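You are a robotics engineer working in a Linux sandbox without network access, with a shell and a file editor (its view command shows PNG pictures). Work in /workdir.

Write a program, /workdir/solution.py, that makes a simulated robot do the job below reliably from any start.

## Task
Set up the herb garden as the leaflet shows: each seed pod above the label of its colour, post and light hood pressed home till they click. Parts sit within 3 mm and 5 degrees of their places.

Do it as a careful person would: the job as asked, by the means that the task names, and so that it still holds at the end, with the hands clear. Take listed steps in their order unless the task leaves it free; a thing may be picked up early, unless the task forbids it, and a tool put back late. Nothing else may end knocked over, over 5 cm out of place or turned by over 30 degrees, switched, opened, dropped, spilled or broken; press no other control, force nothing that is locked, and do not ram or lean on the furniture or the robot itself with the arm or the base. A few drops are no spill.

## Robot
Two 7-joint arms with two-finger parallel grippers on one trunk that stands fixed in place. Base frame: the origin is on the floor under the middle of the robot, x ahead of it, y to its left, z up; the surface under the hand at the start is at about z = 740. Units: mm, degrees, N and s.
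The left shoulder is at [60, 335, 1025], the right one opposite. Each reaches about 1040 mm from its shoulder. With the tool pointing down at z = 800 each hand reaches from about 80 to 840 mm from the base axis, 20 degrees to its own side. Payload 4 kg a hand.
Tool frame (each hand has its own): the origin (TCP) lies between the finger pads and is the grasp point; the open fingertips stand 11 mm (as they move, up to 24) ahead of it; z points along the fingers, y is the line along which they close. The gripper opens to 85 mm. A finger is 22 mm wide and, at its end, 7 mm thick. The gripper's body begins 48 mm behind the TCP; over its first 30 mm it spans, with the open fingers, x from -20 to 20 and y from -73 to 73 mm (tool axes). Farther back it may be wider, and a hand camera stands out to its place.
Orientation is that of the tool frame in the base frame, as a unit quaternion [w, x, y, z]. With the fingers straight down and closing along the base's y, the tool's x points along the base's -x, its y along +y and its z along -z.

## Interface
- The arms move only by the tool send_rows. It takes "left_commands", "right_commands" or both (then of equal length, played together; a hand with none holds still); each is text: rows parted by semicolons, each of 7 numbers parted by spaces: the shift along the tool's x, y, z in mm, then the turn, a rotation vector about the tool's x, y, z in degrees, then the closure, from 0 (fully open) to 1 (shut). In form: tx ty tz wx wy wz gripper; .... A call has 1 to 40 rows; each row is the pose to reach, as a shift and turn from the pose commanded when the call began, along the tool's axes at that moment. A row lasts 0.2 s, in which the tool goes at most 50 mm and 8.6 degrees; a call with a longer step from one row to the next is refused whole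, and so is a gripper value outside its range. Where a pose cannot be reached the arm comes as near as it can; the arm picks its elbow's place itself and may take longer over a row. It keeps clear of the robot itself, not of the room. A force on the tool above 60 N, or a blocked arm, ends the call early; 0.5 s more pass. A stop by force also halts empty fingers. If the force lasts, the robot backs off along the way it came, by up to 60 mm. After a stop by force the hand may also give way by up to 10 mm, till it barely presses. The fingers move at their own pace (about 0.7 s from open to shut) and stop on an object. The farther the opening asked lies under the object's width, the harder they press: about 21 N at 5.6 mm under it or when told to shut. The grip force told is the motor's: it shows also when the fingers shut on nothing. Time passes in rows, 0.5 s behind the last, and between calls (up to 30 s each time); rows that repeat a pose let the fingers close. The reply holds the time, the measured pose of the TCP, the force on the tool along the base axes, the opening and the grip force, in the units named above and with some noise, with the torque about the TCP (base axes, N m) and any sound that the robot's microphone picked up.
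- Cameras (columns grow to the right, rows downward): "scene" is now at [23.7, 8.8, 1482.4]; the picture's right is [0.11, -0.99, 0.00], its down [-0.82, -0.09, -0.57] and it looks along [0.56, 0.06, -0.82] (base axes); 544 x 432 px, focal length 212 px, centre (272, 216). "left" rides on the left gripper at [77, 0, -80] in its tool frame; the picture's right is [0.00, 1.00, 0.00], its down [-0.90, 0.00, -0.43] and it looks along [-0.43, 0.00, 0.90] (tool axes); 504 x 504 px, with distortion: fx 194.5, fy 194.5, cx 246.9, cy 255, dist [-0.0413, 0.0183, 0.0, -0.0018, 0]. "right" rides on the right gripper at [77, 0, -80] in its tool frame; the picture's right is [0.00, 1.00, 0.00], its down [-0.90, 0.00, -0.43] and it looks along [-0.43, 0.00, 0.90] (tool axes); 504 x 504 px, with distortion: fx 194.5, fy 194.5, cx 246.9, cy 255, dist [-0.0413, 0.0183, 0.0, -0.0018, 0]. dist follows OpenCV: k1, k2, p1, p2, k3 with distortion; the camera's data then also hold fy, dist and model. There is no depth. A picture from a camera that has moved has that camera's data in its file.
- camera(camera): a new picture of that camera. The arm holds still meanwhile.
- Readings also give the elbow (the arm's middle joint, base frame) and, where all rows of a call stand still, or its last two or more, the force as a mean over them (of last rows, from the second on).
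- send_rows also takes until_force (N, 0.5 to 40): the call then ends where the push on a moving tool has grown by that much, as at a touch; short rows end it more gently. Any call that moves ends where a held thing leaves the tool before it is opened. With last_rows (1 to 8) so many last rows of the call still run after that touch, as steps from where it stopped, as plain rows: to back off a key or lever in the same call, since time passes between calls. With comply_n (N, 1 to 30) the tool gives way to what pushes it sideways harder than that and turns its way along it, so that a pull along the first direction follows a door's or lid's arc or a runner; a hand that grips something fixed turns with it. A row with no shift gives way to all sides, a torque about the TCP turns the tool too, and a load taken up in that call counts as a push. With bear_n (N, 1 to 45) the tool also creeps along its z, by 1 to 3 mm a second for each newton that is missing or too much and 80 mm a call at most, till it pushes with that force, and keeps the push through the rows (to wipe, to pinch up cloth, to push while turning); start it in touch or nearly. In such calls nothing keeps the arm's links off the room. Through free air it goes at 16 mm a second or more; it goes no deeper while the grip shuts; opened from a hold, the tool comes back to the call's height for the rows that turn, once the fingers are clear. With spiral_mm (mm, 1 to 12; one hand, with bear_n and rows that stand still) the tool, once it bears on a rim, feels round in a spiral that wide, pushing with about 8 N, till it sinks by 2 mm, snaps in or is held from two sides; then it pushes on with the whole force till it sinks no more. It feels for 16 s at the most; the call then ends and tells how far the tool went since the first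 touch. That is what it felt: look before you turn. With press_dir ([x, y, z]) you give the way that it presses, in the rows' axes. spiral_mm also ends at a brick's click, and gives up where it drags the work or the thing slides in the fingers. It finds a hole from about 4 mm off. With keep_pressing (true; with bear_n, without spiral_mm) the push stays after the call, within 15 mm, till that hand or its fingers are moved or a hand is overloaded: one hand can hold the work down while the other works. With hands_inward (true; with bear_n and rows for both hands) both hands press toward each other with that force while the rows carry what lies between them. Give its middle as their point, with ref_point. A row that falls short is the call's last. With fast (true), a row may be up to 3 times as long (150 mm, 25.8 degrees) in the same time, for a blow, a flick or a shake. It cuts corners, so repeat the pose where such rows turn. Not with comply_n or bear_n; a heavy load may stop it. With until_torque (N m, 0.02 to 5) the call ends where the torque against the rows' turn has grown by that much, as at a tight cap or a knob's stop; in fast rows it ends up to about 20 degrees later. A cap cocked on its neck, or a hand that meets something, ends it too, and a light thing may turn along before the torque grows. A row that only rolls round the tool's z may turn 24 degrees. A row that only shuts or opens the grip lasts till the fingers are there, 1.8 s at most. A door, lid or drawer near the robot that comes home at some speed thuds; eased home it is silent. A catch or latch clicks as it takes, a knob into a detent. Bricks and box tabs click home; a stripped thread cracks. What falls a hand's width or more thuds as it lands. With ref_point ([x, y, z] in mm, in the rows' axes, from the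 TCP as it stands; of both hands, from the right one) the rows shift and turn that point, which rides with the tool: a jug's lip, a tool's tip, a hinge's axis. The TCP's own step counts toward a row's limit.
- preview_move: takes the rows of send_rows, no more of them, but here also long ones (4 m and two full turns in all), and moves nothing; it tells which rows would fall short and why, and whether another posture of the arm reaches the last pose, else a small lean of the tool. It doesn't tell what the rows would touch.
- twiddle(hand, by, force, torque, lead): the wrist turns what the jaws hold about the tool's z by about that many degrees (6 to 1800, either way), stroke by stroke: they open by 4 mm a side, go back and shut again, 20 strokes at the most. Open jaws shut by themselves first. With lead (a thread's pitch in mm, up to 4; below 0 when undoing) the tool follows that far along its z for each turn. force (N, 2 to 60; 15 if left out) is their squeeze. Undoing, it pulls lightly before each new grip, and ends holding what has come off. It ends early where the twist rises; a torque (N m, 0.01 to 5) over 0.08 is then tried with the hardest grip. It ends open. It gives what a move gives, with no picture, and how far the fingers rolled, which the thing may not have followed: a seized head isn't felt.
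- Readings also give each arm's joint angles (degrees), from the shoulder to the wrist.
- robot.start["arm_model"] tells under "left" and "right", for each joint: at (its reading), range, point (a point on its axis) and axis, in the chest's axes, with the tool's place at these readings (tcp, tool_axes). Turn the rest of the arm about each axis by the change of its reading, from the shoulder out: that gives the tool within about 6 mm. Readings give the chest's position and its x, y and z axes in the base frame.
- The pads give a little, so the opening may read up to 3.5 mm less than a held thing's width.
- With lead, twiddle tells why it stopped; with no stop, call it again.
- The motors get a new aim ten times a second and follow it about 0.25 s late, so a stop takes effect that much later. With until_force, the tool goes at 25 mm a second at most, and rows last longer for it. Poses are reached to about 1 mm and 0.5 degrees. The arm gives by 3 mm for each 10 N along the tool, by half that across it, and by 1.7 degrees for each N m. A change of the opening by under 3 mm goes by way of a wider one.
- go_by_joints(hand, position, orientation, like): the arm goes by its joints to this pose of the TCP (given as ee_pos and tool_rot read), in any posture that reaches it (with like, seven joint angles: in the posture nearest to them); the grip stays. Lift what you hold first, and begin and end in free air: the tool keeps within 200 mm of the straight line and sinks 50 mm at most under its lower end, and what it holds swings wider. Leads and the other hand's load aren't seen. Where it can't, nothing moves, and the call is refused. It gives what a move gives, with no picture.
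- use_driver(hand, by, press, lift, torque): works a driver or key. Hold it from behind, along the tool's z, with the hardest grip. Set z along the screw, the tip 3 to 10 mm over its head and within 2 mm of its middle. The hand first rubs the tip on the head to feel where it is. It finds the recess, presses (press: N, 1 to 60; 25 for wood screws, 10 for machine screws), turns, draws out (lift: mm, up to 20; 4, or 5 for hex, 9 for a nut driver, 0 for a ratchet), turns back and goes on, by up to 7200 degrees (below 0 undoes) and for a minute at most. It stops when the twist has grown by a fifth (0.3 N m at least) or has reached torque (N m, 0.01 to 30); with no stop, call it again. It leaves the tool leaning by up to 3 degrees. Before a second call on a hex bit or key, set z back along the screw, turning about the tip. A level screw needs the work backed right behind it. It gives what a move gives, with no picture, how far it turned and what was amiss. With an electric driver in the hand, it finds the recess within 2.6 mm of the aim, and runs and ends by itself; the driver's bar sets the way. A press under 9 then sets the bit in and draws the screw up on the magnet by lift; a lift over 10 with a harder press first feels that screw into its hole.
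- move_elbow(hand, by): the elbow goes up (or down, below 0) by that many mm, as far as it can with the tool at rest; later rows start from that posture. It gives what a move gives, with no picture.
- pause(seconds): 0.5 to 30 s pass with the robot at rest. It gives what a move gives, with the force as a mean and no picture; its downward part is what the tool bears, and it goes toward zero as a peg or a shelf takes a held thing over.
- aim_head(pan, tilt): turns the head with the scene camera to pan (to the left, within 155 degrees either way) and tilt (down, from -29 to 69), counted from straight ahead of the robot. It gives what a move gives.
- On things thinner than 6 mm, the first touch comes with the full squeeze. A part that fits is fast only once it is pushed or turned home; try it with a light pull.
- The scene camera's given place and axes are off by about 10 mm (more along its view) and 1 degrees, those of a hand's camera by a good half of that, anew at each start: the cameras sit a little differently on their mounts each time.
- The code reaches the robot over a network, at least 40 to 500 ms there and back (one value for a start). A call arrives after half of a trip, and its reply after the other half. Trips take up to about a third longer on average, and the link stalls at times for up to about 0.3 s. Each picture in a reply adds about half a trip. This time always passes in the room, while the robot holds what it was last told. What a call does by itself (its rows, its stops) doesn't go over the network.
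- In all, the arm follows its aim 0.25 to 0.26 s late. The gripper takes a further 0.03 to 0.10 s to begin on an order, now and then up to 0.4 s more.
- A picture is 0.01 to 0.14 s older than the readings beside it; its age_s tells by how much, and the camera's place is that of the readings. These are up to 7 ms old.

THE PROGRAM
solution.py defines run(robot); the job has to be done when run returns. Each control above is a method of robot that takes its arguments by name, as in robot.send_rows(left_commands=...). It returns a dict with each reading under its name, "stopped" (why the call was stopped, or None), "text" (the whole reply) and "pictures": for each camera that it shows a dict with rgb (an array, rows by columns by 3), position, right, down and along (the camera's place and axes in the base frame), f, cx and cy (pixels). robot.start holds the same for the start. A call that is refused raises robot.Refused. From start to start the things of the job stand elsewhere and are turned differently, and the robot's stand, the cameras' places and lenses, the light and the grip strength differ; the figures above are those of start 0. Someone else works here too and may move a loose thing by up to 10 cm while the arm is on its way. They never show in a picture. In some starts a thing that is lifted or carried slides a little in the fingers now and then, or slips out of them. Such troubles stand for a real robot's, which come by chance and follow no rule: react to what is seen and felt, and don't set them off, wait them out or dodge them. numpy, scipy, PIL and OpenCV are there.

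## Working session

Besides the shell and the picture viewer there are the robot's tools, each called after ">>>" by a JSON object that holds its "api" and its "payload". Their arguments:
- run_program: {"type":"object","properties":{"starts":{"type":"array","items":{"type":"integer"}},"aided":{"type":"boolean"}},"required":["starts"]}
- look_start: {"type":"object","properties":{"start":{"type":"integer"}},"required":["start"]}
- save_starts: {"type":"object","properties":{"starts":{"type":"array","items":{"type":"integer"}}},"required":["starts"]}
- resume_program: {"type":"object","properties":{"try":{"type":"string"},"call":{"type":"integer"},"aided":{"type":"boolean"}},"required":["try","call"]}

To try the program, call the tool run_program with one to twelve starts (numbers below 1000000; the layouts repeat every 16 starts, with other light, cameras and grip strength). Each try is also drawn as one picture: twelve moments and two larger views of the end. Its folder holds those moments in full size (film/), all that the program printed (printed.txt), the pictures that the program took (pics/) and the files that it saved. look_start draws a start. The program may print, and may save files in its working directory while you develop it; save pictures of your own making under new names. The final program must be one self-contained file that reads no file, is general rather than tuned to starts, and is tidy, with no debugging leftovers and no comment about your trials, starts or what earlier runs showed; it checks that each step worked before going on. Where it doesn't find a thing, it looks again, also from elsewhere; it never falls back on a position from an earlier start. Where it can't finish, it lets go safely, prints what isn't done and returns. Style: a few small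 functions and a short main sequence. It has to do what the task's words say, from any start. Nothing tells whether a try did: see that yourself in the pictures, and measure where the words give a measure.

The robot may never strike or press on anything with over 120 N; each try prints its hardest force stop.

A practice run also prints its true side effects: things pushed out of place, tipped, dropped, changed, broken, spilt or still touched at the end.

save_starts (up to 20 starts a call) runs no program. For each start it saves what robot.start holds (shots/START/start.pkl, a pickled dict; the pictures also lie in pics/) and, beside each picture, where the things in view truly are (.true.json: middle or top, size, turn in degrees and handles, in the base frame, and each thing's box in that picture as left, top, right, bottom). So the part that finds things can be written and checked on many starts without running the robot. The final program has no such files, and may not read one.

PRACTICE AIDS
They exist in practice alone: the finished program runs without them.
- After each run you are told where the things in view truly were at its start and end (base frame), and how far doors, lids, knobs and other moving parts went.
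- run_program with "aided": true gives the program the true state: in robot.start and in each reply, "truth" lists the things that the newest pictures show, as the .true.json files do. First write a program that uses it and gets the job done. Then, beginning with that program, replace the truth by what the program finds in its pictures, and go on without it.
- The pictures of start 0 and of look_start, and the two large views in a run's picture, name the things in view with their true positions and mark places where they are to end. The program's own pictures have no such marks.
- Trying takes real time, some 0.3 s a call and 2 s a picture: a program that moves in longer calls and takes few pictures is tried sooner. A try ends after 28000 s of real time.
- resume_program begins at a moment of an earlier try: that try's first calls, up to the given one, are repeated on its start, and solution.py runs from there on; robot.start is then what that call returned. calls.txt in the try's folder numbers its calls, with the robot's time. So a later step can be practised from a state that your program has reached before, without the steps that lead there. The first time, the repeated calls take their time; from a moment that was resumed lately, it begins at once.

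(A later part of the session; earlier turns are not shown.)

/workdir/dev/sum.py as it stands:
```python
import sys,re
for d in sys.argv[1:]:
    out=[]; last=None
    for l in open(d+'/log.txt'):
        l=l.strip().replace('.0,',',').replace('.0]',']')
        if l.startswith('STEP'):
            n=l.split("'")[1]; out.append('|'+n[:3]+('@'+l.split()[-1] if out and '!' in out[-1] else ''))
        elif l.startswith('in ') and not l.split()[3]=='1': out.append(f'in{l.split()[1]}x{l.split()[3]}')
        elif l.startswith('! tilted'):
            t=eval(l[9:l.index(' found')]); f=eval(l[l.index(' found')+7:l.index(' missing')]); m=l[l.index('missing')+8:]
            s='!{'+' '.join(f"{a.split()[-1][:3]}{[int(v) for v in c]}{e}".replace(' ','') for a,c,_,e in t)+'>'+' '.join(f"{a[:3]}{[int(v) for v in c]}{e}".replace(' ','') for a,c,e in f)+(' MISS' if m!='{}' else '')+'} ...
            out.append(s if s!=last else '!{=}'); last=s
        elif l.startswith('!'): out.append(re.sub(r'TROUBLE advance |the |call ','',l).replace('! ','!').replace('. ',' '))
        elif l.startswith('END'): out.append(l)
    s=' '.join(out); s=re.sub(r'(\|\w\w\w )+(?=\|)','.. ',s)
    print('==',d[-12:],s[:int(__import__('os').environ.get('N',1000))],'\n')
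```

```bash
cd /workdir; grep -l BUG runs/028_*/log.txt; for s in 154 162 164; do echo "=== $s"; N=2500 python3 dev/sum.py runs/028_start$s; done
```

```text
=== 154
== 028_start154 .. |pot in6.2x2 .. |pot !DROP at [586 108 896.] 101 !{pot[650,176,759]180>pot[649,175,758]179} |pot@127 !aside pot 179 83 127 !fingers did not get round pot 132 !{=} |pot@158 !aside pot 179 83 158 !fingers did not get round pot 163 !{=} |pot@189 !aside pot 179 83 189 !fingers did not get round pot 194 !{=} |pot@220 !aside pot 179 83 220 !fingers did not get round pot 225 !{=} |pot@251 !aside pot 179 83 251 !fingers did not get round pot 256 !{=} |pot@282 !aside pot 179 83 282 !fingers did not get round pot 287 !{pot[650,176,759]180>pot[649,176,758]179} END 315 849.3 cpu 227 

=== 162
== 028_start162 .. |pot !DROP at [369  95 876.] 53 !{pot[332,72,759]83>pot[334,73,760]83} |pot@79 .. |pot !aside pot 83 83 128 !pot is not where it was 134 !{pot[332,72,759]83> MISS} |pot@161 !pot is not to be seen 161 !{pot[332,72,759]83>pot[333,74,759]179} |pot@186 !aside pot 179 83 186 !pot is not where it was 190 !{pot[332,72,759]83>pot[334,74,758]179} |pot@216 !aside pot 179 83 216 !pot is not where it was 220 !{pot[332,72,759]83> MISS} |pot@247 !pot is not to be seen 247 !{pot[332,72,759]83>pot[333,74,759]179} |pot@272 !aside pot 179 83 272 !pot is not where it was 276 !{pot[332,72,759]83>pot[334,73,760]83} |pot@303 !aside pot 83 0 303 !pot is not where it was 310 !{pot[332,72,759]83> MISS} END 338 890.5 cpu 278 

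=== 164
== 028_start164 |dec !DROP at [681  -2 849.] 37 !{>} |dec@63 .. |pot !it slipped out of fingers 109 !{pot[492,211,759]83>pot[493,211,760]82} |pot@135 |pot !it slipped out of fingers 160 !{pot[758,256,759]83 pot[492,211,759]83>pot[493,211,760]82 pot[758,256,760]82} |pot@186 !aside pot 82 0 186 |pot@202 |pot !aside pot 82 83 218 |pot@232 !aside pot 83 0 232 |pot@248 !pot is not where it was 252 !{>} |pot@278 !DROP at [529 107 846.] 287 !{pot[520,70,759]83>pot[520,70,760]82} |pot@313 !aside pot 82 83 313 !pot is not where it was 319 !{=} |pot@345 !aside pot 82 83 345 !pot is not where it was 351 !{pot[520,70,759]83> MISS} |pot@377 !pot is not to be seen 377 !{pot[520,70,759]83>pot[521,70,760]82} |pot@403 !aside pot 82 83 403 !pot is not where it was 409 !{pot[520,70,759]83>pot[520,70,760]82} END 437 1073.3 cpu 306 
```

```bash
cd /workdir; wc -l src/*; cat src/g_plan.py
```

```text
   93 src/a_head.py
  153 src/b_parts.py
  185 src/c_arm.py
  105 src/d_view.py
  132 src/e_fit.py
  122 src/f_find.py
  127 src/g_plan.py
  433 src/h_job.py
   11 src/z_main.py
 1361 total


# ---------------------------------------------------------------- planning

@dataclass
class Plan:
    cost: float
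    arm: Arm = None
    grasp: np.ndarray = None     # the tool's pose on the part
    width: float = 0.0
    start: np.ndarray = None
    goal: np.ndarray = None


def top_grasps(kind, further=()):
    """Grasps from above: cost, pose on the part and width."""
    for tilt, (x, y, heading, width) in product((0, 10, -10, 20, -20, 30, 40, 50, 60), [*kind.grasps, *further]):
        height = max(kind.grip, 12 + abs(tilt) / 6)
        grasp = tool((x, y, height), heading, tilt) @ pose(z=9 - fingertip(width))
        yield (tilt / 35) ** 2 + 2 * (x != 0), grasp, width


def side_grasps(part):
    """Grasps from all slants and by its ends, for a part that has fallen over."""
    kind, along = part.kind, yaw_of(part.T) if spins(part) else leaning_toward(part.T)
    width, length = 2 * np.mean(kind.blocks[0][2:4]), kind.blocks[0][-1]
    heights = (kind.grip - 3, kind.grip - 12) if length < 70 else (145, 115, 85, 55)
    ways = [(0, height, turn, width) for height in heights for turn in (0, 180)]
    if length < 70 and abs(part.T[2, 2]) < 0.2:
        ways += [(1, length / 2, turn, length) for turn in (90, 270)]
    for (cost, height, turn, opening), tilt in product(ways, range(-30, 81, 10)):
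        T = tool(apply(part.T, [0, 0, height]), along + turn, tilt) @ pose(z=7 - fingertip(opening))
        lift = max(part.floor + 2 - apply(T, hand_points(opening))[:, 2].min(), 0)
        if lift < 7:
            yield cost + lift / 10 + (tilt < -20), inv(part.T) @ raised(T, lift), opening


def rough_grasps(part):
    """Grasps from above in any heading, good enough to move a fallen part as it lies."""
    for heading, tilt in product((0,) if spins(part) else ANY, (0, 15, -15, 30)):
        T = tool(part.middle, heading, tilt)
        across = apply(inv(T), np.vstack(part.pieces))[:, 1]
        if (width := round(np.ptp(across))) < 70:
            T = T @ pose(0, across.max() - width / 2, 7 - fingertip(width))
            lift = max(part.floor + 2 - apply(T, hand_points(width))[:, 2].min(), 0)
            if lift < 10:
                yield abs(tilt) / 30 + width / 20, inv(part.T) @ raised(T, lift), width


def nearest_lie(part, lies):
    return max(lies, key=lambda lie: lie[2, :3] @ part.T[2, :3])


def off_centre(grasps):
    """These grasps, and the same a little to either side, for a part that rests against something."""
    return [(cost + abs(x) / 3, T @ pose(x), width) for cost, T, width in grasps for x in (0, -6, 6)]


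def approach_cost(arm, T, width, level, others, clutter):
    """Cost of coming down to T and leaving again; infinite where that can't be done."""
    if abs(T[2, 1]) > 0.5 or T[2, 2] > 0.02 or arm.strain(T) == np.inf:
        return np.inf
    if apply(T, hand_points(width))[:, 2].min() < level + 1.5:
        return np.inf
    knee, top = (arm.way_up(T, clutter) * 2)[:2]
    strain = max(arm.strain(stop) for stop in (T, raised(T, 50), knee, top))
    if strain == np.inf:
        return strain
    low, middle, high = (apply(stop, hand_points(width + 12)) for stop in (T, knee, top))
    points = np.vstack([low, 0.5 * low + 0.5 * middle, middle, 0.7 * middle + 0.3 * high, 0.3 * middle + 0.7 * high])
    free = min(room(points[points[:, 2] < 960], others).min(), clutter.room(points).min() + 6)
    return np.inf if free < 3 else strain + 5 * max(1 - free / 22, 0) ** 2 + (4 * T[2, 1]) ** 2


def plan_move(arms, part, grasps, goals, others, clutter):
    """The easiest way to take a part to one of the goals, which come with their costs; None if there is none."""
    best = Plan(np.inf)
    starts = [part.T @ pose(yaw=turn) for turn in (ANY if spins(part) else (0,))]
    around_start = [other for other in others if not other.bears(part.T)]
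    around_goal = [other for other in others if not any(other.bears(T) for _, T in goals[:1])]
    for (cost, grasp, width), arm in product(grasps, arms):
        if cost >= best.cost:
            continue
        picks = [(cost + approach_cost(arm, T @ grasp, width, part.floor, around_start, clutter), T) for T in starts]
        picks = [pick for pick in picks if pick[0] < best.cost]
        places = [(extra + approach_cost(arm, T @ grasp, width, TABLE, around_goal, clutter), T)
                  for extra, T in goals if picks and cost + extra < best.cost]
        for (first, start), (second, goal) in product(picks, places):
            turn = wrap(stance(start @ grasp)[0] - stance(goal @ grasp)[0])
            if first + second + (turn / 180) ** 2 < best.cost:
                best = Plan(first + second + (turn / 180) ** 2, arm, grasp, width, start, goal)
    return best if best.arm else None


def between(arm, A, B):
    """Poses from A to B, turning so that the camera never faces the shoulder."""
    ends = []
    for T in (A, B):
        heading, tilt = stance(T)
        outward = arm.outward(T[:3, 3])
        ends.append([*T[:2, 3], min(A[2, 3], B[2, 3]), outward + wrap(heading - outward), tilt])
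    count = int((abs(np.diff(ends, axis=0)) / [18, 18, 1, 5, 5]).max()) + 2
    return [tool(row[:3], *row[3:]) for row in np.linspace(*ends, count)]


def low_way(arm, end, load, others, clutter):
    """A way from the hand's pose to `end` that clears everything by a finger's width and no more, or None."""
    points = np.vstack([hand_points(45), load])
    ends = [raised(T, height) for T in (arm.aim, end) for height in (0, 30)]
    tight = min(15, *(clutter.room(apply(T, points)).min() - 4 for T in ends))
    bearable = 0.5 + min(max(map(arm.strain, ends)), 9)

    def lift(T):
        for height in range(0, 330, 10):
            at = apply(raised(T, height), points)
            if (arm.strain(raised(T, height)) < bearable and at[:, 2].min() > TABLE + 15
                    and clutter.room(at).min() > tight and room(at, others).min() > 15):
                return height
        return np.inf

    for first, last in sorted(product((0, 70, 140, 210), (0, 70)), key=sum):
        stops = [arm.aim, arm.drawn_in(arm.aim, first), arm.drawn_in(end, last), end]
        way = [T for A, B in zip(stops, stops[1:]) for T in between(arm, A, B)[:-1]] + [end]
        heights = maximum_filter([T[2, 3] + lift(T) for T in way], 3)
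        if heights.max() < np.inf:
            return [raised(T, z - T[2, 3]) for T, z in zip(way, heights)] + [end]
    return None
```

```bash
cd /workdir; cat src/h_job.py src/z_main.py
```

```text
# ---------------------------------------------------------------- the job

# Places to look from: x, y, heading and tilt of the hand.
LOOKOUTS = {"right": ((520, -40, 40, 10), (600, -130, -30, 15), (640, -270, -5, 20), (400, -300, -20, 5)),
            "left": ((520, 100, -50, 10), (700, 330, 5, 25), (560, 400, 70, 10), (380, 250, -10, 5))}
NUDGES = [(0, 0), (0, 0)] + [(r * np.cos(a), r * np.sin(a)) for r in (1.0, 1.9) for a in 2.5 * np.arange(5) + r]


class Job:
    def __init__(self, robot):
        self.robot, self.arms = robot, [Arm(robot, side) for side in LOOKOUTS]
        self.first_views = [View(arm, robot.start["pictures"][arm.side]) for arm in self.arms]
        self.garden = self.clutter = self.labels = self.stand = None
        self.loose, self.placed, self.homes = [], [], {}
        self.mistaken = []       # places where a close look did not show the part
        self.doubt = "nothing has been looked at"
        self.surveys, self.failures, self.chance = 0, 0, np.random.default_rng(0)

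    # ---- what is where

    def steps(self):
        """Every part with its seat on the garden, in the leaflet's order."""
        rows = [zip(names, HOLES, [0] * 4) for names in (["pot"] * 4, self.labels or COLOURS, ["dome"] * 4)]
        return [("deck", 0, 0), *(step for row in rows for step in row), ("post", 0, SOCKET), ("hood", 0, 0)]

    def undone(self):
        return [step for step in self.steps() if step not in self.placed]

    def seated(self, step):
        name, x, y = step
        return Part(name, self.garden @ pose(x, y, KINDS[name].seat))

    def built(self):
        return [Part("tank", self.garden), *map(self.seated, self.placed)]

    def others(self, part=None):
        return [other for other in (*self.built(), self.stand, *self.loose) if other is not part]

    def is_on_garden(self, part):
        return self.built()[0].bears(part.T)

    def survey(self):
        """Looks over the table with both hands, from new angles each time, and finds all the parts."""
        views, self.first_views = self.first_views, []
        swerve = (0, -1, 1)[self.surveys % 3]
        self.surveys += 1
        for arm in self.arms:
            self.make_way(arm)
            arm.open(85)
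            for x, y, heading, tilt in LOOKOUTS[arm.side]:
                arm.swing(tool((x - 15 * abs(swerve), y + 20 * swerve, TRAVEL), heading + 15 * swerve, tilt))
                views.append(arm.look())
        if self.clutter is None:
            self.calibrate(views)
        self.find_garden(views)
        self.find_loose(views)
        if self.clutter is None:
            if self.missing():
                raise Trouble(f"not to be seen: {', '.join(self.missing())}")
            self.homes = {part.name: part.T for part in self.loose}
            self.stand = Part("stand", raised(self.homes["post"], -6))
            self.clutter = Clutter(views, pieces_above(self.others(), TABLE))
        if self.labels is None:
            self.labels = read_labels(views, self.garden) or self.look_at_labels(views)
        self.doubt = None

    def calibrate(self, views):
        """Takes the table's colour and corrects the cameras' places, on more and more of the parts."""
        for arm in self.arms:
            arm.wood = wood_colour([view for view in views if view.arm is arm])
        for names in (("deck", "tank"), ("deck", "tank", "hood"), ("deck", "tank", "hood", *COLOURS, "pot")):
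            parts = []
            for name in names:
                count = 4 if name == "pot" else 1
                parts += self.best(candidates(views, name, count, parts), 0)[:count]
            fit(views, parts, STANDING, arms=self.arms, reaches=(8, 6, 4, 3, 2, 2))

    def look_at_labels(self, views):
        """Takes the camera round to the tank's front until the labels can be read."""
        def cost(option):
            arm, T = option
            eye = apply(inv(self.garden) @ T, [77, 0, -80])
            return approach_cost(arm, T, 73, TABLE, self.others(), self.clutter) + abs(eye[1] + 190) / 40

        for u in (0, -70, 70):
            options = [(arm, tool(apply(self.garden, (u, y, 200)), heading, tilt)) for arm in self.arms
                       for y in (-50, -80, -110) for heading in ANY for tilt in (0, 15)]
            arm, T = min(options, key=cost)
            if cost((arm, T)) < np.inf:
                self.come_over(arm, T, 73)
                views.append(arm.look())
                if labels := read_labels(views, self.garden):
                    return labels
        raise Trouble("the labels can't be read")

    def best(self, found, least=0.18):
        """The likely ones of the parts found, best first and one for each place."""
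        parts = []
        found = [(merit / 2 ** sum(np.linalg.norm(part.middle - place) < 12 for place in self.mistaken), part)
                 for merit, part in found]
        for merit, part in sorted(found, key=lambda entry: -entry[0]):
            known_other = self.clutter and np.median(self.clutter.room(part.body)) < 4
            if merit > least and not known_other and room([part.middle], parts)[0] > 4:
                parts.append(part)
        return parts

    def find_garden(self, views):
        name, level = ("deck", TABLE + KINDS["deck"].seat) if self.placed else ("tank", TABLE)
        found = list(candidates(views, name, 1, [], level))
        if self.garden is not None:
            known = Part(name, raised(self.garden, level - TABLE))
            found.append((fit(views, [known], STANDING)[0], known))
        if not (likely := self.best(found)):
            raise Trouble("the tank is not to be seen")
        T = likely[0].T
        flip = 180 * (bool(self.placed) and T[:3, 0] @ self.garden[:3, 0] < 0)
        self.garden = pose(*T[:2, 3], TABLE, yaw_of(T) + flip)

    def search(self, views, name, count):
        """Places where parts of this kind may be, each with its merit."""
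        kind, built = KINDS[name], self.built()
        known = built + self.loose
        yield from candidates(views, name, count, known, TABLE + 6 * (name == "post"))
        if not self.clutter:     # nothing can have fallen yet
            return
        yield from candidates(views, name, count, known, TABLE, kind.falls)
        yield from askew(views, name, built)
        for level in (TABLE, TABLE + 36) * (name == "post"):         # beside its stand or on it
            yield from candidates(views, name, count, known, level)
        for level, lies in ((kind.seat, [UPRIGHT]), (74 if self.placed else 70, [UPRIGHT, *kind.falls])):
            for merit, part in candidates(views, name, count, known, TABLE + level, lies):
                if any(other.bears(part.T) for other in built):
                    yield merit * (0.65 if name == "dome" else 1), part

    def find_loose(self, views):
        """Keeps the parts that are seen where they were, and searches for the others."""
        self.loose = [part for part in self.loose if self.clutter and fit(views, [part], play_of(part))[0] > 0.65]
        for name in ("deck", "hood", "post", *SMALL):
            if count := self.missing()[name]:
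                self.loose += [best_slant(views, part) if name in SMALL and self.is_on_garden(part) else part
                               for part in self.best(self.search(views, name, count))[:count]]

    def missing(self):
        return Counter(step[0] for step in self.undone()) - Counter(part.name for part in self.loose)

    def find_garden_again(self, view, held=()):
        """Measures the garden in a close picture."""
        tank, *placed = self.built()
        base = placed[0] if placed else tank
        hiding = [piece for part in (*placed[1:], *held) for piece in part.pieces]
        if fit([view], [base], (3, 3, 0.05, 1.5, 0.01, 0.01), hiding, reaches=(7, 4, 2, 2))[0] < 0.4:
            raise Trouble("the garden is not where it was")
        self.garden = pose(*base.T[:2, 3], TABLE, yaw_of(base.T))

    def shows_seated(self, arm, step):
        """Whether the part of this step is seen to sit in its place, from here or from a little higher."""
        for height in (0, 25):
            if height:
                arm.go(raised(arm.aim, height))
            view = arm.look()
            if self.placed:
                self.find_garden_again(view, [self.seated(step)])
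            part = self.seated(step)
            floor = TABLE + (68 if part.name in ("deck", "pot") else 90)
            support = fit([view], [part], (2, 2, 2, 1, 2, 2), floor=floor)[0]
            off = abs(part.middle - self.seated(step).middle)
            level = part.name != "deck" or off[2] < 1.7 and lean_of(part.T) < 2
            if support > (0.55 if part.kind.clicks else 0.68) and max(off) < 4 and level:
                return True
        return False

    # ---- planning

    def plan(self, part, grasps, goals, ignored=()):
        """Plans a move; the oftener the step has failed, the more freely it picks among the grasps."""
        grasps = [(cost + min(self.failures, 4) * self.chance.random() / 2, *grasp) for cost, *grasp in grasps]
        others = [other for other in self.others(part) if other not in ignored]
        return plan_move(self.arms, part, sorted(grasps, key=lambda grasp: grasp[0]), goals, others, self.clutter)

    def room(self, points, part):
        """Distance of each point from everything but this part."""
        return np.minimum(room(points, self.others(part)), self.clutter.room(points))

    def free_places(self, part, lie=UPRIGHT, yaws=ANY):
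        """A few places on the table with room around them, the nearer the cheaper."""
        spots, places = grid(np.arange(440, 701, 20), np.arange(-320, 441, 20), [TABLE + 20]).reshape(-1, 3), []
        free = self.room(spots, part) - abs(spots[:, 0] - 580) / 20
        while free.max() > 45 and len(places) < 6 * len(yaws):
            spot = spots[free.argmax()]
            free[np.linalg.norm(spots - spot, axis=1) < 110] = 0
            rest = pose(*spot[:2]) @ resting(part.name, lie, TABLE).T
            places += [(gap(rest, part.T) / 300, pose(*rest[:3, 3], yaw) @ lie) for yaw in yaws]
        if part.name in LARGE:   # there is little room for it but where it came from
            places += [(np.hypot(x, y) / 80, self.homes[part.name] @ pose(x, y, 0, yaw))
                       for x, y, yaw in product((0, -40, 40), (0, -20, 20, -50, 50), yaws)]
        margins = [self.room(Part(part.name, T).body, part).min() for _, T in places]
        return [(cost + max(20 - free, 0) / 5, T) for (cost, T), free in zip(places, margins) if free > 6]

    def plan_aside(self, part):
        """A plan that stands the part on a free place, or at least turns it so that it can be stood up."""
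        standing = self.free_places(part)
        if spins(part) and part.foot < TABLE + 3:        # some of the grasps are to be square to the garden
            part.T = pose(*part.T[:3, 3], yaw_of(self.garden), lean_of(part.T))
        if part.name in LARGE or lean_of(part.T) < 20:
            return self.plan(part, off_centre(top_grasps(part.kind, part.kind.handles)), standing)
        plan = self.plan(part, side_grasps(part), standing)
        if plan and plan.cost < 6:
            return plan
        lying, lie = [], nearest_lie(part, part.kind.falls[:1] if part.name in SMALL else part.kind.falls)
        for cost, T in self.free_places(part, lie, (-110, -80, 80, 110)):
            turned = Part(part.name, T)
            if onward := self.plan(turned, side_grasps(turned), standing[::2], [part]):
                lying.append((cost + onward.cost + 2, T))
        as_it_lies = self.free_places(part, nearest_lie(part, part.kind.falls))
        return (self.plan(part, off_centre(side_grasps(part)), standing + lying)
                or self.plan(part, off_centre(rough_grasps(part)), as_it_lies))

    def plan_seating(self, part, step):
        """A plan that takes the part straight to its seat, if it stands so that this can be done."""
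        if lean_of(part.T) < 3 and (part.name in SMALL or not self.is_on_garden(part)):
            goals = [(0, self.seated(step).T @ pose(yaw=turn)) for turn in part.kind.turns]
            return self.plan(part, top_grasps(part.kind), goals)

    # ---- moving

    def make_way(self, arm=None):
        """Lifts both hands, and takes those aside that are not this one."""
        for other in self.arms:
            other.rise(self.clutter)
            aside = tool((330, 400 * other.sign, 1030), 0, 0)
            if other is not arm and gap(other.pose, aside) > 30:
                other.swing(aside)

    def come_over(self, arm, T, width=None):
        """Goes up, across and down to a hand's width above T, opening for a part of this width."""
        self.make_way(arm)
        *knee, top = arm.way_up(T, self.clutter)
        arm.swing(top)
        if width:
            arm.closure = 1 - (width + 12) / 85
        arm.go(*(stop for stop in knee if stop[2, 3] > T[2, 3] + 50), raised(T, 50))

    def is_as_thought(self, part, view):
        """Tries the other ways a part may lie against a close picture, and keeps the best."""
        _, half_x, half_y, height = part.mark
        if half_x > half_y:
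            return True
        lies = [UPRIGHT, *part.kind.falls] if self.surveys > 1 and part.name in SMALL else [UPRIGHT]
        x, y, _ = apply(part.T, [0, 0, height])
        support, rival = max((best_lie([view], resting(part.name, lie, part.foot), x, y, 0) for lie in lies),
                             key=lambda entry: entry[0])
        if support < max(fit([view], [part], play_of(part))[0] + 0.1, 0.55):
            return True
        part.T = rival.T
        return False

    def follow(self, part, view, least=0.35, reaches=(7, 4, 2, 2)):
        """Measures a loose part in a close picture; gives how far it is from where it was thought to be."""
        seen = Part(part.name, part.T)
        hiding = [apply(self.garden, slab(150, 50, 11, 70, 74))] if part.middle[2] < TABLE + 30 else []
        support = fit([view], [seen], play_of(part), hiding, reaches=reaches)[0]
        if support < least:
            self.mistaken.append(part.middle)
            self.loose.remove(part)
            raise Trouble(f"the {part.name} is not where it was")
        shift, part.T = gap(part.T, seen.T), seen.T if support > 0.3 else part.T
        return shift

    def pick(self, part, plan):
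        """Looks, goes round the part, looks again and grips it.

        Gives False where the first look shows that it needs another plan.
        """
        arm, part.T = plan.arm, plan.start
        self.come_over(arm, part.T @ plan.grasp, plan.width)
        view = arm.look()
        least = 0.55 if part.name == "dome" else 0.35
        if not self.is_as_thought(part, view) or self.follow(part, view, least, (9, 5, 3, 2)) > 8:
            return False
        target = part.T @ plan.grasp
        if not arm.move(raised(target, 45), target, step=5, until_force=5) or self.follow(part, arm.look()) > 6:
            raise Trouble(f"the fingers did not get round the {part.name}")
        slimmest = plan.width if lean_of(part.T) < 20 else min(plan.width, 2 * part.kind.blocks[0][3]) - 3
        if not arm.grip(part, slimmest - 5.5, plan.width + 5.5):
            self.mistaken.append(part.middle)
            raise Trouble(f"the fingers did not close on the {part.name}")
        if part.kind.clicks:     # the pads have squared it and set it between them
            arm.hold = inv(plan.grasp @ untwist(twist(inv(arm.hold @ plan.grasp)) * [1, 0, 1, 0, 1, 0]))
        else:
            self.follow(part, arm.look(), 0)
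            arm.hold = inv(arm.pose) @ part.T
        return True

    def carry(self, arm, T):
        """Takes the held part to T: close over everything, or high up where it has to be turned over."""
        end, load = T @ inv(arm.hold), Part(arm.part.name, arm.hold).body
        level = arm.aim[2, :3] @ end[2, :3] > 0.94
        unseen = [Part("tank", raised(self.garden, 48))] if self.missing() else []     # may lie on the garden
        if way := level and low_way(arm, end, load, self.others(arm.part) + unseen, self.clutter):
            arm.go(*way)
        else:
            self.come_over(arm, raised(end, -50))

    def set_down(self, arm, T):
        self.carry(arm, raised(T, 45))
        end = T @ inv(arm.hold)
        if arm.move(raised(end, 8), step=4, until_force=3):
            arm.move(raised(end, -25), step=1.3, until_force=3)
        arm.let_go()
        arm.part.T = T

    def unload(self):
        """Puts what a hand still holds back where it came from or, failing that, straight down."""
        for arm in self.arms:
            if arm.held_width and not arm.clicked:
                with suppress(Trouble):
                    arm.move(raised(arm.aim, 45))
                    self.set_down(arm, arm.part.T)
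            if arm.held_width:
                arm.move(raised(arm.aim, TABLE - arm.aim[2, 3]), step=4, until_force=3)
                arm.let_go()

    def aim_at(self, arm, step, turn):
        """Measures the garden and the held part anew; gives the hand's pose with the part seated."""
        view = arm.look()
        held = held_part(arm, view)
        if held.name not in LARGE:
            self.find_garden_again(view, [held])
        return self.seated(step).T @ pose(yaw=turn) @ inv(held.T) @ arm.pose

    def insert(self, arm, step, turn):
        """Eases the held part into its seat, trying a little aside where it catches."""
        kind = KINDS[step[0]]
        arm.go(raised(self.aim_at(arm, step, turn), kind.lead))
        force, pace, search = (15, 2.0, 1.7) if kind.clicks else (3, 1.3, 1.0)
        for nudge in search * np.array(NUDGES):
            seat = pose(*nudge) @ self.aim_at(arm, step, turn)
            arm.move(raised(seat, kind.lead - 3), raised(seat, -5 - 0.4 * force), step=pace, until_force=force)
            short = arm.pose[2, 3] - seat[2, 3]
            if short < -5 and arm.give < 0.5 and not arm.clicked:
                raise Trouble(f"there is nothing under the {step[0]}")
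            if short < kind.slack or kind.clicks and arm.clicked:
                return seat
            arm.go(raised(arm.aim, arm.give + max(kind.lead - short, 3)))
        raise Trouble(f"the {step[0]} does not go in")

    def press_home(self, arm, seat):
        """Presses harder where no click has come yet."""
        if not arm.clicked:
            arm.move(raised(arm.aim, (seat - arm.aim)[2, 3] - 10), step=2, until_force=20)
        if not arm.clicked and (arm.give < 2 or arm.pose[2, 3] - seat[2, 3] > 1.5):
            raise Trouble("it does not click home")
        arm.clicked = True

    # ---- the steps

    def fit_in(self, part, step, plan):
        """Takes a part to its seat and sees that it sits there."""
        arm = plan.arm
        if part.name in LARGE:   # in the hand it will hide the garden
            self.come_over(arm, plan.goal @ plan.grasp, plan.width)
            self.find_garden_again(arm.look())
        if not self.pick(part, plan):
            return
        self.carry(arm, raised(plan.goal, part.kind.lead + 25))
        seat = self.insert(arm, step, yaw_of(inv(self.garden) @ plan.goal))
        if part.kind.clicks:
            self.press_home(arm, seat)
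        arm.let_go()
        if not (self.shows_seated(arm, step) or part.kind.clicks and arm.clicked):
            raise Trouble(f"the {part.name} is not in its place")
        self.tick_off(step, [part])

    def put_aside(self, part, plan):
        """Takes a part to a free place, unless it is caught in something."""
        if self.pick(part, plan):
            arm, start = plan.arm, plan.arm.aim
            if not arm.move(raised(start, 30), step=5, until_force=3.5):
                arm.move(start)
                arm.let_go()
                raise Trouble(f"the {part.name} is caught")
            self.set_down(arm, plan.goal)

    def tick_off(self, step, parts):
        self.loose = [part for part in self.loose if part not in parts]
        self.placed.append(step)
        self.failures = 0

    def look_in_seats(self):
        """Sees whether the part that is next has come to sit in one of its places."""
        first = self.undone()[0]
        for step in (step for step in self.undone() if step[0] == first[0]):
            seated = self.seated(step)
            there = [part for part in self.loose if part.name == seated.name and gap(part.T, seated.T) < 15]
            if there or self.missing()[seated.name] or step == first and self.surveys > 1:
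                if plan := self.plan(seated, top_grasps(seated.kind), [(0, seated.T)], there):
                    self.come_over(plan.arm, plan.start @ plan.grasp, plan.width)
                    if self.shows_seated(plan.arm, step):
                        self.tick_off(step, there)

    def advance(self):
        """Does the next step of the leaflet, or what has to come before it."""
        if self.doubt:
            self.unload()
            self.survey()
            return self.look_in_seats()
        step = self.undone()[0]
        parts = sorted((part for part in self.loose if part.name == step[0]), key=lambda part: gap(part.T, self.garden))
        if not parts:
            self.mistaken.clear()
            raise Trouble(f"the {step[0]} is not to be seen")
        parts = [part for part in parts if self.is_on_garden(part)] or parts       # it would be in the way
        for part in parts:
            if plan := self.plan_seating(part, step):
                return self.fit_in(part, step, plan)
        around = [other for other in self.loose if other.name in SMALL and 0 < gap(other.T, parts[0].T) < 130]
        for part in parts + sorted(around, key=lambda other: gap(other.T, parts[0].T)):
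            if plan := self.plan_aside(part):
                return self.put_aside(part, plan)
        raise Trouble(f"the {step[0]} can't be gripped where it is")

    def withdraw(self):
        self.unload()
        self.make_way()

    def attempt(self, action):
        try:
            action()
        except (Trouble, self.robot.Refused, ValueError, IndexError, cv2.error) as trouble:
            self.doubt = trouble
            self.failures += 1


def run(robot):
    job, tries = Job(robot), Counter()
    while job.undone() and tries[len(job.placed)] < TRIES:
        tries[len(job.placed)] += 1
        job.attempt(job.advance)
    job.attempt(job.withdraw)
    if job.undone():
        print("Not done:", ", ".join(name for name, *_ in job.undone()))
        print("Because", job.doubt or "the tries for this step are used up")
```

```bash
cd /workdir; cat src/a_head.py src/b_parts.py src/c_arm.py
```

```text
"""Sets up the herb garden: deck, net pots, seed pods, domes, lamp post, light hood.

Poses are 4 x 4 matrices in the base frame (mm). A part's origin is the middle of its
foot; its x runs along the garden and its y points to the garden's rear (the socket).
"""
from collections import Counter
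from contextlib import suppress
from dataclasses import dataclass
from functools import cache, cached_property
from itertools import permutations, product

import cv2
import numpy as np
from scipy.ndimage import distance_transform_edt, gaussian_filter1d, map_coordinates, maximum_filter
from scipy.spatial.transform import Rotation

TABLE = 740.0
TRAVEL = 1010.0          # height of the TCP for long moves
UPRIGHT = np.eye(4)
HOLES = (-112.0, -47.0, 47.0, 112.0)
SOCKET = 68.0
TRIES = 24               # for each step
COLOURS = ("green", "blue", "red", "yellow")
SMALL, LARGE = (*COLOURS, "pot", "dome"), ("deck", "hood")


class Trouble(Exception):
    """A step did not work; it may be tried again."""


# ---------------------------------------------------------------- geometry

def pose(x=0.0, y=0.0, z=0.0, yaw=0.0, pitch=0.0, roll=0.0):
    (ca, cb, cc), (sa, sb, sc) = (f(np.radians([yaw, pitch, roll])) for f in (np.cos, np.sin))
    return np.array([[ca * cb, ca * sb * sc - sa * cc, ca * sb * cc + sa * sc, x],
                     [sa * cb, sa * sb * sc + ca * cc, sa * sb * cc - ca * sc, y],
                     [-sb, cb * sc, cb * cc, z],
                     [0.0, 0.0, 0.0, 1.0]])


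def tool(point, heading, tilt):
    """The tool with its camera toward `heading` and its fingers swung that way by `tilt`."""
    return pose(*point, heading, -tilt, 180.0)


def stance(T):
    """Heading and tilt of a tool pose."""
    heading = np.arctan2(T[0, 1], -T[1, 1])
    return np.degrees([heading, np.arctan2(T[0, 2] * np.cos(heading) + T[1, 2] * np.sin(heading), -T[2, 2])])


def twist(T):
    """A pose as a shift and a rotation vector."""
    return np.r_[T[:3, 3], Rotation.from_matrix(T[:3, :3]).as_rotvec(degrees=True)]


def untwist(move):
    T = pose(*move[:3])
    T[:3, :3] = Rotation.from_rotvec(move[3:], degrees=True).as_matrix()
    return T


def apply(T, points):
    return np.asarray(points, float) @ T[:3, :3].T + T[:3, 3]


def raised(T, height):
    return pose(z=height) @ T


def yaw_of(T):
    return np.degrees(np.arctan2(T[1, 0], T[0, 0]))


def lean_of(T):
    return np.degrees(np.arccos(np.clip(T[2, 2], -1, 1)))


def leaning_toward(T):
    return np.degrees(np.arctan2(T[1, 2], T[0, 2]))


def gap(A, B):
    """Level distance between two poses."""
    return np.linalg.norm(A[:2, 3] - B[:2, 3])


def wrap(angle):
    return (angle + 180.0) % 360.0 - 180.0


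inv = np.linalg.inv


# ---------------------------------------------------------------- parts

def lathe(*profile, x=0.0):
    """A convex turned piece from (radius, height) pairs."""
    turn = np.arange(32) * np.pi / 16
    return np.array([(x + r * np.cos(a), r * np.sin(a), z) for r, z in profile for a in turn])


def slab(half_x, half_y, radius, low, high, y=0.0):
    """A box with rounded upright edges."""
    ring = lathe((radius, low), (radius, high)) @ pose(yaw=5.6)[:3, :3]
    return ring + np.sign(ring) * [half_x - radius, half_y - radius, 0] + [0, y, 0]


def wedge(*profile):
    """A piece of the post from (inset, height) pairs."""
    return np.array([(side * x, y, z) for inset, z in profile for side in (-1, 1)
                     for x, y in ((13.75 - 1.4 * inset, inset - 9), (8 - 0.7 * inset, 9 - inset))])


@dataclass(eq=False)
class Outline:
    """Convex pieces whose common silhouette shows as an edge in one mix of the colours."""
    mix: str
    pieces: list
    beside: list = ()            # pieces of another colour that hide some of it
    hole: bool = False


@dataclass
class Kind:
    blocks: list                 # rounded boxes that it fills: x, y, half x, half y, radius, top
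    outlines: list
    mark: tuple = ()             # the patch that it is found by: colour, half x, half y, height
    grasps: list = ()            # x, y, heading, width
    grip: float = 0.0            # height of the grip above the foot
    seat: float = 0.0            # height of its foot above the table when it is in place
    lead: float = 0.0            # height above the seat at which it is still free
    slack: float = 0.0           # it is in once it is this near to its seat
    turns: tuple = (0,)          # turns in which it fits
    falls: list = ()             # the ways it can lie after a fall
    lying_mark: tuple = ()       # the patch that it is found by then, if that is another one
    handles: list = ()           # further grasps that will do for putting it aside
    clicks: bool = False         # it is gripped on flat sides and pressed home


@dataclass(eq=False)
class Part:
    name: str
    T: np.ndarray

    @property
    def kind(self):
        return KINDS[self.name]

    @property
    def middle(self):
        return apply(self.T, [0, 0, self.kind.blocks[0][-1] / 2])

    @property
    def pieces(self):
        return [apply(self.T, piece) for line in self.kind.outlines if not line.hole for piece in line.pieces]

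    @property
    def body(self):
        """Points that fill its blocks."""
        spans = [[np.linspace(low, high, int((high - low) / 15) + 2)
                  for low, high in ((x - half_x, x + half_x), (y - half_y, y + half_y), (0, top))]
                 for x, y, half_x, half_y, _, top in self.kind.blocks]
        return apply(self.T, [point for span in spans for point in product(*span)])

    @property
    def mark(self):
        return self.kind.lying_mark if self.kind.lying_mark and lean_of(self.T) > 45 else self.kind.mark

    @property
    def foot(self):
        return min(self.T[2, 3], np.vstack(self.pieces)[:, 2].min())

    @property
    def floor(self):
        """How far down the fingers may go beside it: not below the deck, if it is up there."""
        return max(self.foot, TABLE + 74) if self.middle[2] > TABLE + 70 else self.foot

    def bears(self, T):
        """Whether this part of the garden is below a part at T."""
        return T[2, 3] > TABLE + 25 and room([[*T[:2, 3], TABLE + 65]], [self])[0] == 0


def room(points, parts):
    """Distance of each point from the nearest of these parts."""
    nearest = np.full(len(points), 99.0)
    for part in parts:
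        local = apply(inv(part.T), points)
        for x, y, half_x, half_y, radius, top in part.kind.blocks:
            side = np.linalg.norm((abs(local[:, :2] - [x, y]) - [half_x - radius, half_y - radius]).clip(0), axis=1)
            above = abs(local[:, 2] - top / 2) - top / 2
            nearest = np.minimum(nearest, np.hypot((side - radius).clip(0), above.clip(0)))
    return nearest


def tipped(*pitches):
    return [pose(pitch=pitch) for pitch in pitches]


def pod(colour):
    cap, body = lathe((13.2, 34.7), (12.7, 45), (12, 46.2)), lathe((11, 0), (13.2, 7), (13.2, 35))
    return Kind([(0, 0, 13.5, 13.5, 13.5, 47)], [Outline(colour, [cap]), Outline("dark", [body], [cap])],
                (colour, 12, 12, 42), [(0, 0, 0, 26.5)], 42, 50.5, 43, 12, ANY, tipped(90, 180))


# Weights of red, green and blue that give 0 on the table and about 1 on the thing.
MIXES = {"white": (-7, 0, 7), "glass": ((-11, 11, 0), (5, -10, 5)), "deck": (-3, 6, -3), "dark": (-0.5, -0.5, -0.5),
         "green": (-2, 2, 0), "blue": (-1.4, 0, 1.4), "red": (1.7, -1.7, 0), "yellow": (0, 1.9, -1.9),
         "knob": (3, -6, 3), "shaded": ((-7, 0, 7), (-0.5, -0.5, -0.5))}
# Least and greatest tint of each colour (see View.tint).
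TINTS = {"white": ((0.04, 0.08, -0.5), (0.16, 0.25, 9)), "deck": ((0.17, 0.05, -0.7), (0.37, 0.3, 9)),
         "dark": ((-0.03, 0.13, -9), (0.2, 0.45, -0.5)), "green": ((0.37, 0, -9), (9, 0.45, 9)),
         "blue": ((0, 0.5, -9), (9, 9, 9)), "red": ((-9, -9, -9), (-0.33, 0, 9)),
         "yellow": ((-0.25, -9, -9), (0.2, -0.33, 9))}
ANY = tuple(range(0, 360, 15))
CAP, SHAFT = wedge((0, 153.5), (0, 167), (2, 170)), wedge((0, 0), (0, 153.5))
KINDS = {
    "tank": Kind([(0, 0, 150, 50, 11, 70), (0, SOCKET, 22, 18, 2, 70)],
                 [Outline("white", [slab(150, 50, 11, 0, 70), slab(22, 18, 1, 0, 70, SOCKET)])],
                 ("white", 150, 50, 70)),
    "deck": Kind([(0, 0, 150, 50, 11, 10), (0, 0, 12, 12, 12, 30)],
                 [Outline("deck", [slab(150.4, 50.4, 11, 6, 9.8)]),
                  Outline("knob", [lathe((11.3, 10), (11, 27), (10, 28.5))])]
                 + [Outline("deck", [lathe((17.6, z), x=u) for z in (7, 10)], hole=True) for u in HOLES],
                 ("deck", 150, 50, 10), [(0, 0, heading, 22) for heading in ANY], 24, 64, 14, 1.5, (0, 180)),
    "pot": Kind([(0, 0, 21, 21, 21, 39)],
                [Outline("dark", [lathe((14, 0), (17.2, 3.5), (17.2, 28)), lathe((21.2, 28), (21, 32), (16.7, 38))])],
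                ("dark", 19, 19, 26), [(0, 0, 0, 41)], 32, 46.5, 35, 14, ANY, tipped(83, 180)),
    **{colour: pod(colour) for colour in COLOURS},
    "dome": Kind([(0, 0, 21, 21, 21, 37)],
                 [Outline("glass", [lathe((21.4, 0), (21.2, 26), (18.6, 32.7), (10, 37))])],
                 ("white", 20, 20, 20), [(0, 0, 0, 42)], 22, 77.5, 28, 4, ANY, tipped(90, 116, 180)),
    "post": Kind([(0, 0, 14, 9, 1, 170)], [Outline("dark", [CAP]), Outline("shaded", [SHAFT], [CAP])],
                 ("dark", 10, 10, 165),
                 [(0, 0, 0, 18), (0, 0, 180, 18)]
                 + [(-1.5 * side, -4.1, heading + 17.7 * side, 26.2) for side in (-1, 1) for heading in (90, 270)],
                 154, 30, 49, 12, falls=[pose(pitch=90) @ pose(yaw=face) for face in (90, -90, -17.7, 197.7)],
                 lying_mark=("white", 77, 12, 77), clicks=True),
    "hood": Kind([(0, 0, 130, 25, 5, 24), (0, SOCKET, 22, 19, 1, 24), (0, 40, 14, 20, 1, 24)],
                 [Outline("white", [slab(130, 25, 5, 0.5, 20.7), slab(14, 20, 1, 10, 21, 40),
                                    slab(22, 18.3, 1, 0.5, 22.7, SOCKET)]),
                  Outline("deck", [slab(111, 12, 1, 22.5, 22.6)])],
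                 ("deck", 111, 12, 22), [(0, SOCKET, 90, 44), (0, SOCKET, 270, 44)], 13, 184, 25, 8,
                 handles=[(x, 0, heading, 50) for x in (-42, 42, -75, 75) for heading in (0, 180)], clicks=True),
    "stand": Kind([(0, 0, 36, 36, 20, 36)], [Outline("red", [lathe((42, 0), (42, 36))])]),
}

# ---------------------------------------------------------------- arms

def fingertip(opening):
    """How far the fingertips stand ahead of the TCP."""
    return np.sqrt(57.15 ** 2 - (opening / 2 - 4.9) ** 2) - 32.05


def finger_pieces(opening):
    """Fingers, their links and the palm as convex pieces in the tool frame."""
    tip, y = fingertip(opening), opening / 2
    cuts = [(tip, 11, y, y + 7), (tip - 7, 11, y, y + 13), (tip - 32, 12, y, y + 13),
            (tip - 37, 20, y - 2, y + 31), (-62, 20, 6, y / 4 + 63), (-80, 20, 6, y / 4 + 63)]
    rings = [np.array([(x, v, z) for x in (-half, half) for v in (inner, outer)])
             for z, half, inner, outer in cuts]
    pieces = [np.vstack(pair) * [1, side, 1] for pair in zip(rings, rings[1:]) for side in (-1, 1)]
    return pieces + [np.array([(x, v, z) for x in (-28, 28) for v in (-32, 32) for z in (-56, -80)])]


@cache
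def hand_points(opening):
    """Points on fingers, camera and wrist, in the tool frame."""
    points = [(a + b) / 2 for piece in finger_pieces(opening) for i, a in enumerate(piece) for b in piece[i:]]
    points += [(x, v, z) for x in (55, 76, 97) for v in (-22, 0, 22) for z in (-62, -84, -105)]
    points += [(47 * np.cos(a), 47 * np.sin(a), z)
               for a in np.arange(14) * np.pi / 7 for z in range(-100, -330, -25)]
    return np.unique(np.round(points), axis=0)


class Arm:
    UPPER, FORE, WRIST = 421.0, 314.4, 309.5

    def __init__(self, robot, side):
        self.robot, self.side = robot, side
        self.sign = 1 if side == "left" else -1
        self.shoulder = np.array([60.0, 335.0 * self.sign, 1025.0])
        self.reading = robot.start
        self.aim = self.pose
        self.closure = 0.0
        self.held_width = None
        self.part = self.hold = None      # what it has gripped, and that part's pose in the tool frame
        self.clicked = False
        self.camera_fix = np.zeros(6)
        self.wood = None

    def read(self, name):
        return np.array(self.reading[f"{self.side}_{name}"], float)

    @property
    def pose(self):
        T = pose(*self.read("ee_pos"))
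        T[:3, :3] = Rotation.from_quat(np.roll(self.read("tool_rot"), -1)).as_matrix()
        return T

    @property
    def opening(self):
        return float(self.read("grip_width"))

    @property
    def give(self):
        """How far the load on the tool keeps it above its aim."""
        return 0.3 * self.read("ft_force")[2]

    def posture(self, T):
        """Joint angles with the elbow up, and the distance from shoulder to wrist."""
        d = T[:3, 3] - self.WRIST * T[:3, 2] - self.shoulder
        span = np.linalg.norm(d)
        a, b, c = self.UPPER, self.FORE, np.clip(span, 120, self.UPPER + self.FORE - 0.5)
        swing = np.degrees(np.arctan2(d[1], d[0]))
        lift = np.degrees(np.arccos(d[2] / span) - np.arccos((a * a + c * c - b * b) / (2 * a * c)))
        bend = np.degrees(np.arccos((c * c - a * a - b * b) / (2 * a * b)))
        W = pose(yaw=swing, pitch=lift + bend).T[:3, :3] @ T[:3, :3] @ np.diag([-1, -1, 1])
        q5, q6, q7 = np.degrees([np.arctan2(W[1, 2], W[0, 2]), np.arccos(W[2, 2]),
                                 np.arctan2(W[2, 1], -W[2, 0])])
        return np.array([-self.sign * swing, lift, 0, bend, self.sign * q5, q6, self.sign * q7]), span

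    def strain(self, T):
        """0 for an easy pose, growing toward the arm's limits, infinite beyond them."""
        q, span = self.posture(T)
        left = np.array([(732 - span) / 40, (66 - q[0]) / 15, (q[0] + 40) / 20, (140 - q[3]) / 15,
                         (120 - abs(q[4])) / 60, (q[5] - 12) / 20, (112 - q[5]) / 15, (165 - abs(q[6])) / 60,
                         (self.sign * T[1, 3] + 280) / 250])
        return np.inf if left.min() < 0 else np.sum(np.maximum(1 - left, 0) ** 2) + (q[6] / 200) ** 2

    def outward(self, point):
        """The heading from the shoulder to this point."""
        return np.degrees(np.arctan2(*(point - self.shoulder)[1::-1]))

    def drawn_in(self, T, distance):
        inward = (self.shoulder - T[:3, 3]) * [1, 1, 0]
        return pose(*inward * distance / np.linalg.norm(inward)) @ T

    def way_up(self, T, clutter=None):
        """From T straight up as far as the arm reaches, then inward to a free place at travelling height."""
        knee, top = T, raised(T, max(TRAVEL - T[2, 3], 0))
        while knee[2, 3] < TRAVEL - 15 and self.posture(knee)[1] < 720:
            knee = raised(knee, 15)
        for _ in range(20):
            if self.posture(top)[1] < 720 and not (clutter and clutter.room(top[None, :3, 3])[0] < 110):
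                break
            top = self.drawn_in(top, 15)
        return [knee, top] if gap(knee, top) > 1 else [top]

    def note(self, reply, aim):
        self.reading, self.aim = reply, aim
        self.clicked |= any(sound in reply["text"].partition("heard")[2] for sound in ("snap", "click"))
        if np.linalg.norm((self.pose - raised(aim, self.give))[:3, 3]) > 5:
            self.aim = raised(self.pose, -self.give)
        if self.held_width and self.opening < self.held_width - 8:
            self.held_width = None
            raise Trouble("it slipped out of the fingers")
        return not reply["stopped"]

    def send(self, rows, **options):
        text = ";".join(" ".join(f"{v:.3f}" for v in (*twist(inv(self.aim) @ T), self.closure)) for T in rows)
        self.reading = self.robot.send_rows(**{f"{self.side}_commands": text}, **options)
        aim = rows[-1]
        if self.reading["stopped"]:
            aim = min(rows, key=lambda T: np.linalg.norm((T - self.pose)[:3, 3]))
            aim = raised(aim, (self.pose - aim)[2, 3] - self.give)
        return self.note(self.reading, aim)

    def move(self, *way, step=25.0, **options):
        """Moves straight from pose to pose; tells whether the move ran to its end."""
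        rows = []
        for start, end in zip([self.aim, *way], way):
            leg = twist(inv(start) @ end)
            count = int(max(np.linalg.norm(leg[:3]) / step, np.linalg.norm(leg[3:]) / 6.5)) + 1
            rows += [start @ untwist(leg * (i + 1) / count) for i in range(count)]
        return all(self.send(rows[i:i + 39] + rows[i:i + 39][-1:], **options) for i in range(0, len(rows), 39))

    def go(self, *way):
        if not self.move(*way):
            raise Trouble("the hand met something on its way")

    def rise(self, clutter):
        if self.pose[2, 3] < TRAVEL - 20:
            self.move(*self.way_up(self.aim, clutter))

    def by_joints(self, T):
        """Tells whether there was a way by the joints to this pose, with the elbow up."""
        turn = np.roll(Rotation.from_matrix(T[:3, :3]).as_quat(), 1)
        try:
            reply = self.robot.go_by_joints(hand=self.side, position=T[:3, 3].tolist(),
                                            orientation=turn.tolist(), like=self.posture(T)[0].tolist())
        except self.robot.Refused:
            return False
        if not self.note(reply, T):
            raise Trouble("the arm was stopped on its way")
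        return True

    def swing(self, T):
        """Goes to a pose at travelling height, if need be by way of easier ones."""
        for _ in range(3):
            if self.by_joints(T):
                return
            middle = (T[:3, 3] + self.pose[:3, 3]) / 2
            easy = self.way_up(tool(middle, self.outward(middle), 10))[-1]
            if not self.by_joints(easy):
                self.go(easy)
        self.go(*between(self, self.aim, T), T)

    def open(self, opening):
        self.held_width = None
        self.closure = 1 - opening / 85.0
        self.send([self.aim])

    def grip(self, part, least, most):
        """Shuts the fingers; tells whether they hold something of a width between these."""
        before, self.closure = self.opening, 1.0
        self.send([self.aim])
        if not least < self.opening < most:
            self.open(before)
            return False
        self.held_width, self.part, self.hold, self.clicked = self.opening, part, inv(self.pose) @ part.T, False
        return True

    def let_go(self):
        if self.give > 1.2:
            self.move(raised(self.aim, self.give))
        self.open(self.held_width + 12)
        self.go(raised(self.aim, 55))

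    def look(self):
        return View(self, self.robot.camera(camera=self.side)["pictures"][self.side])
```

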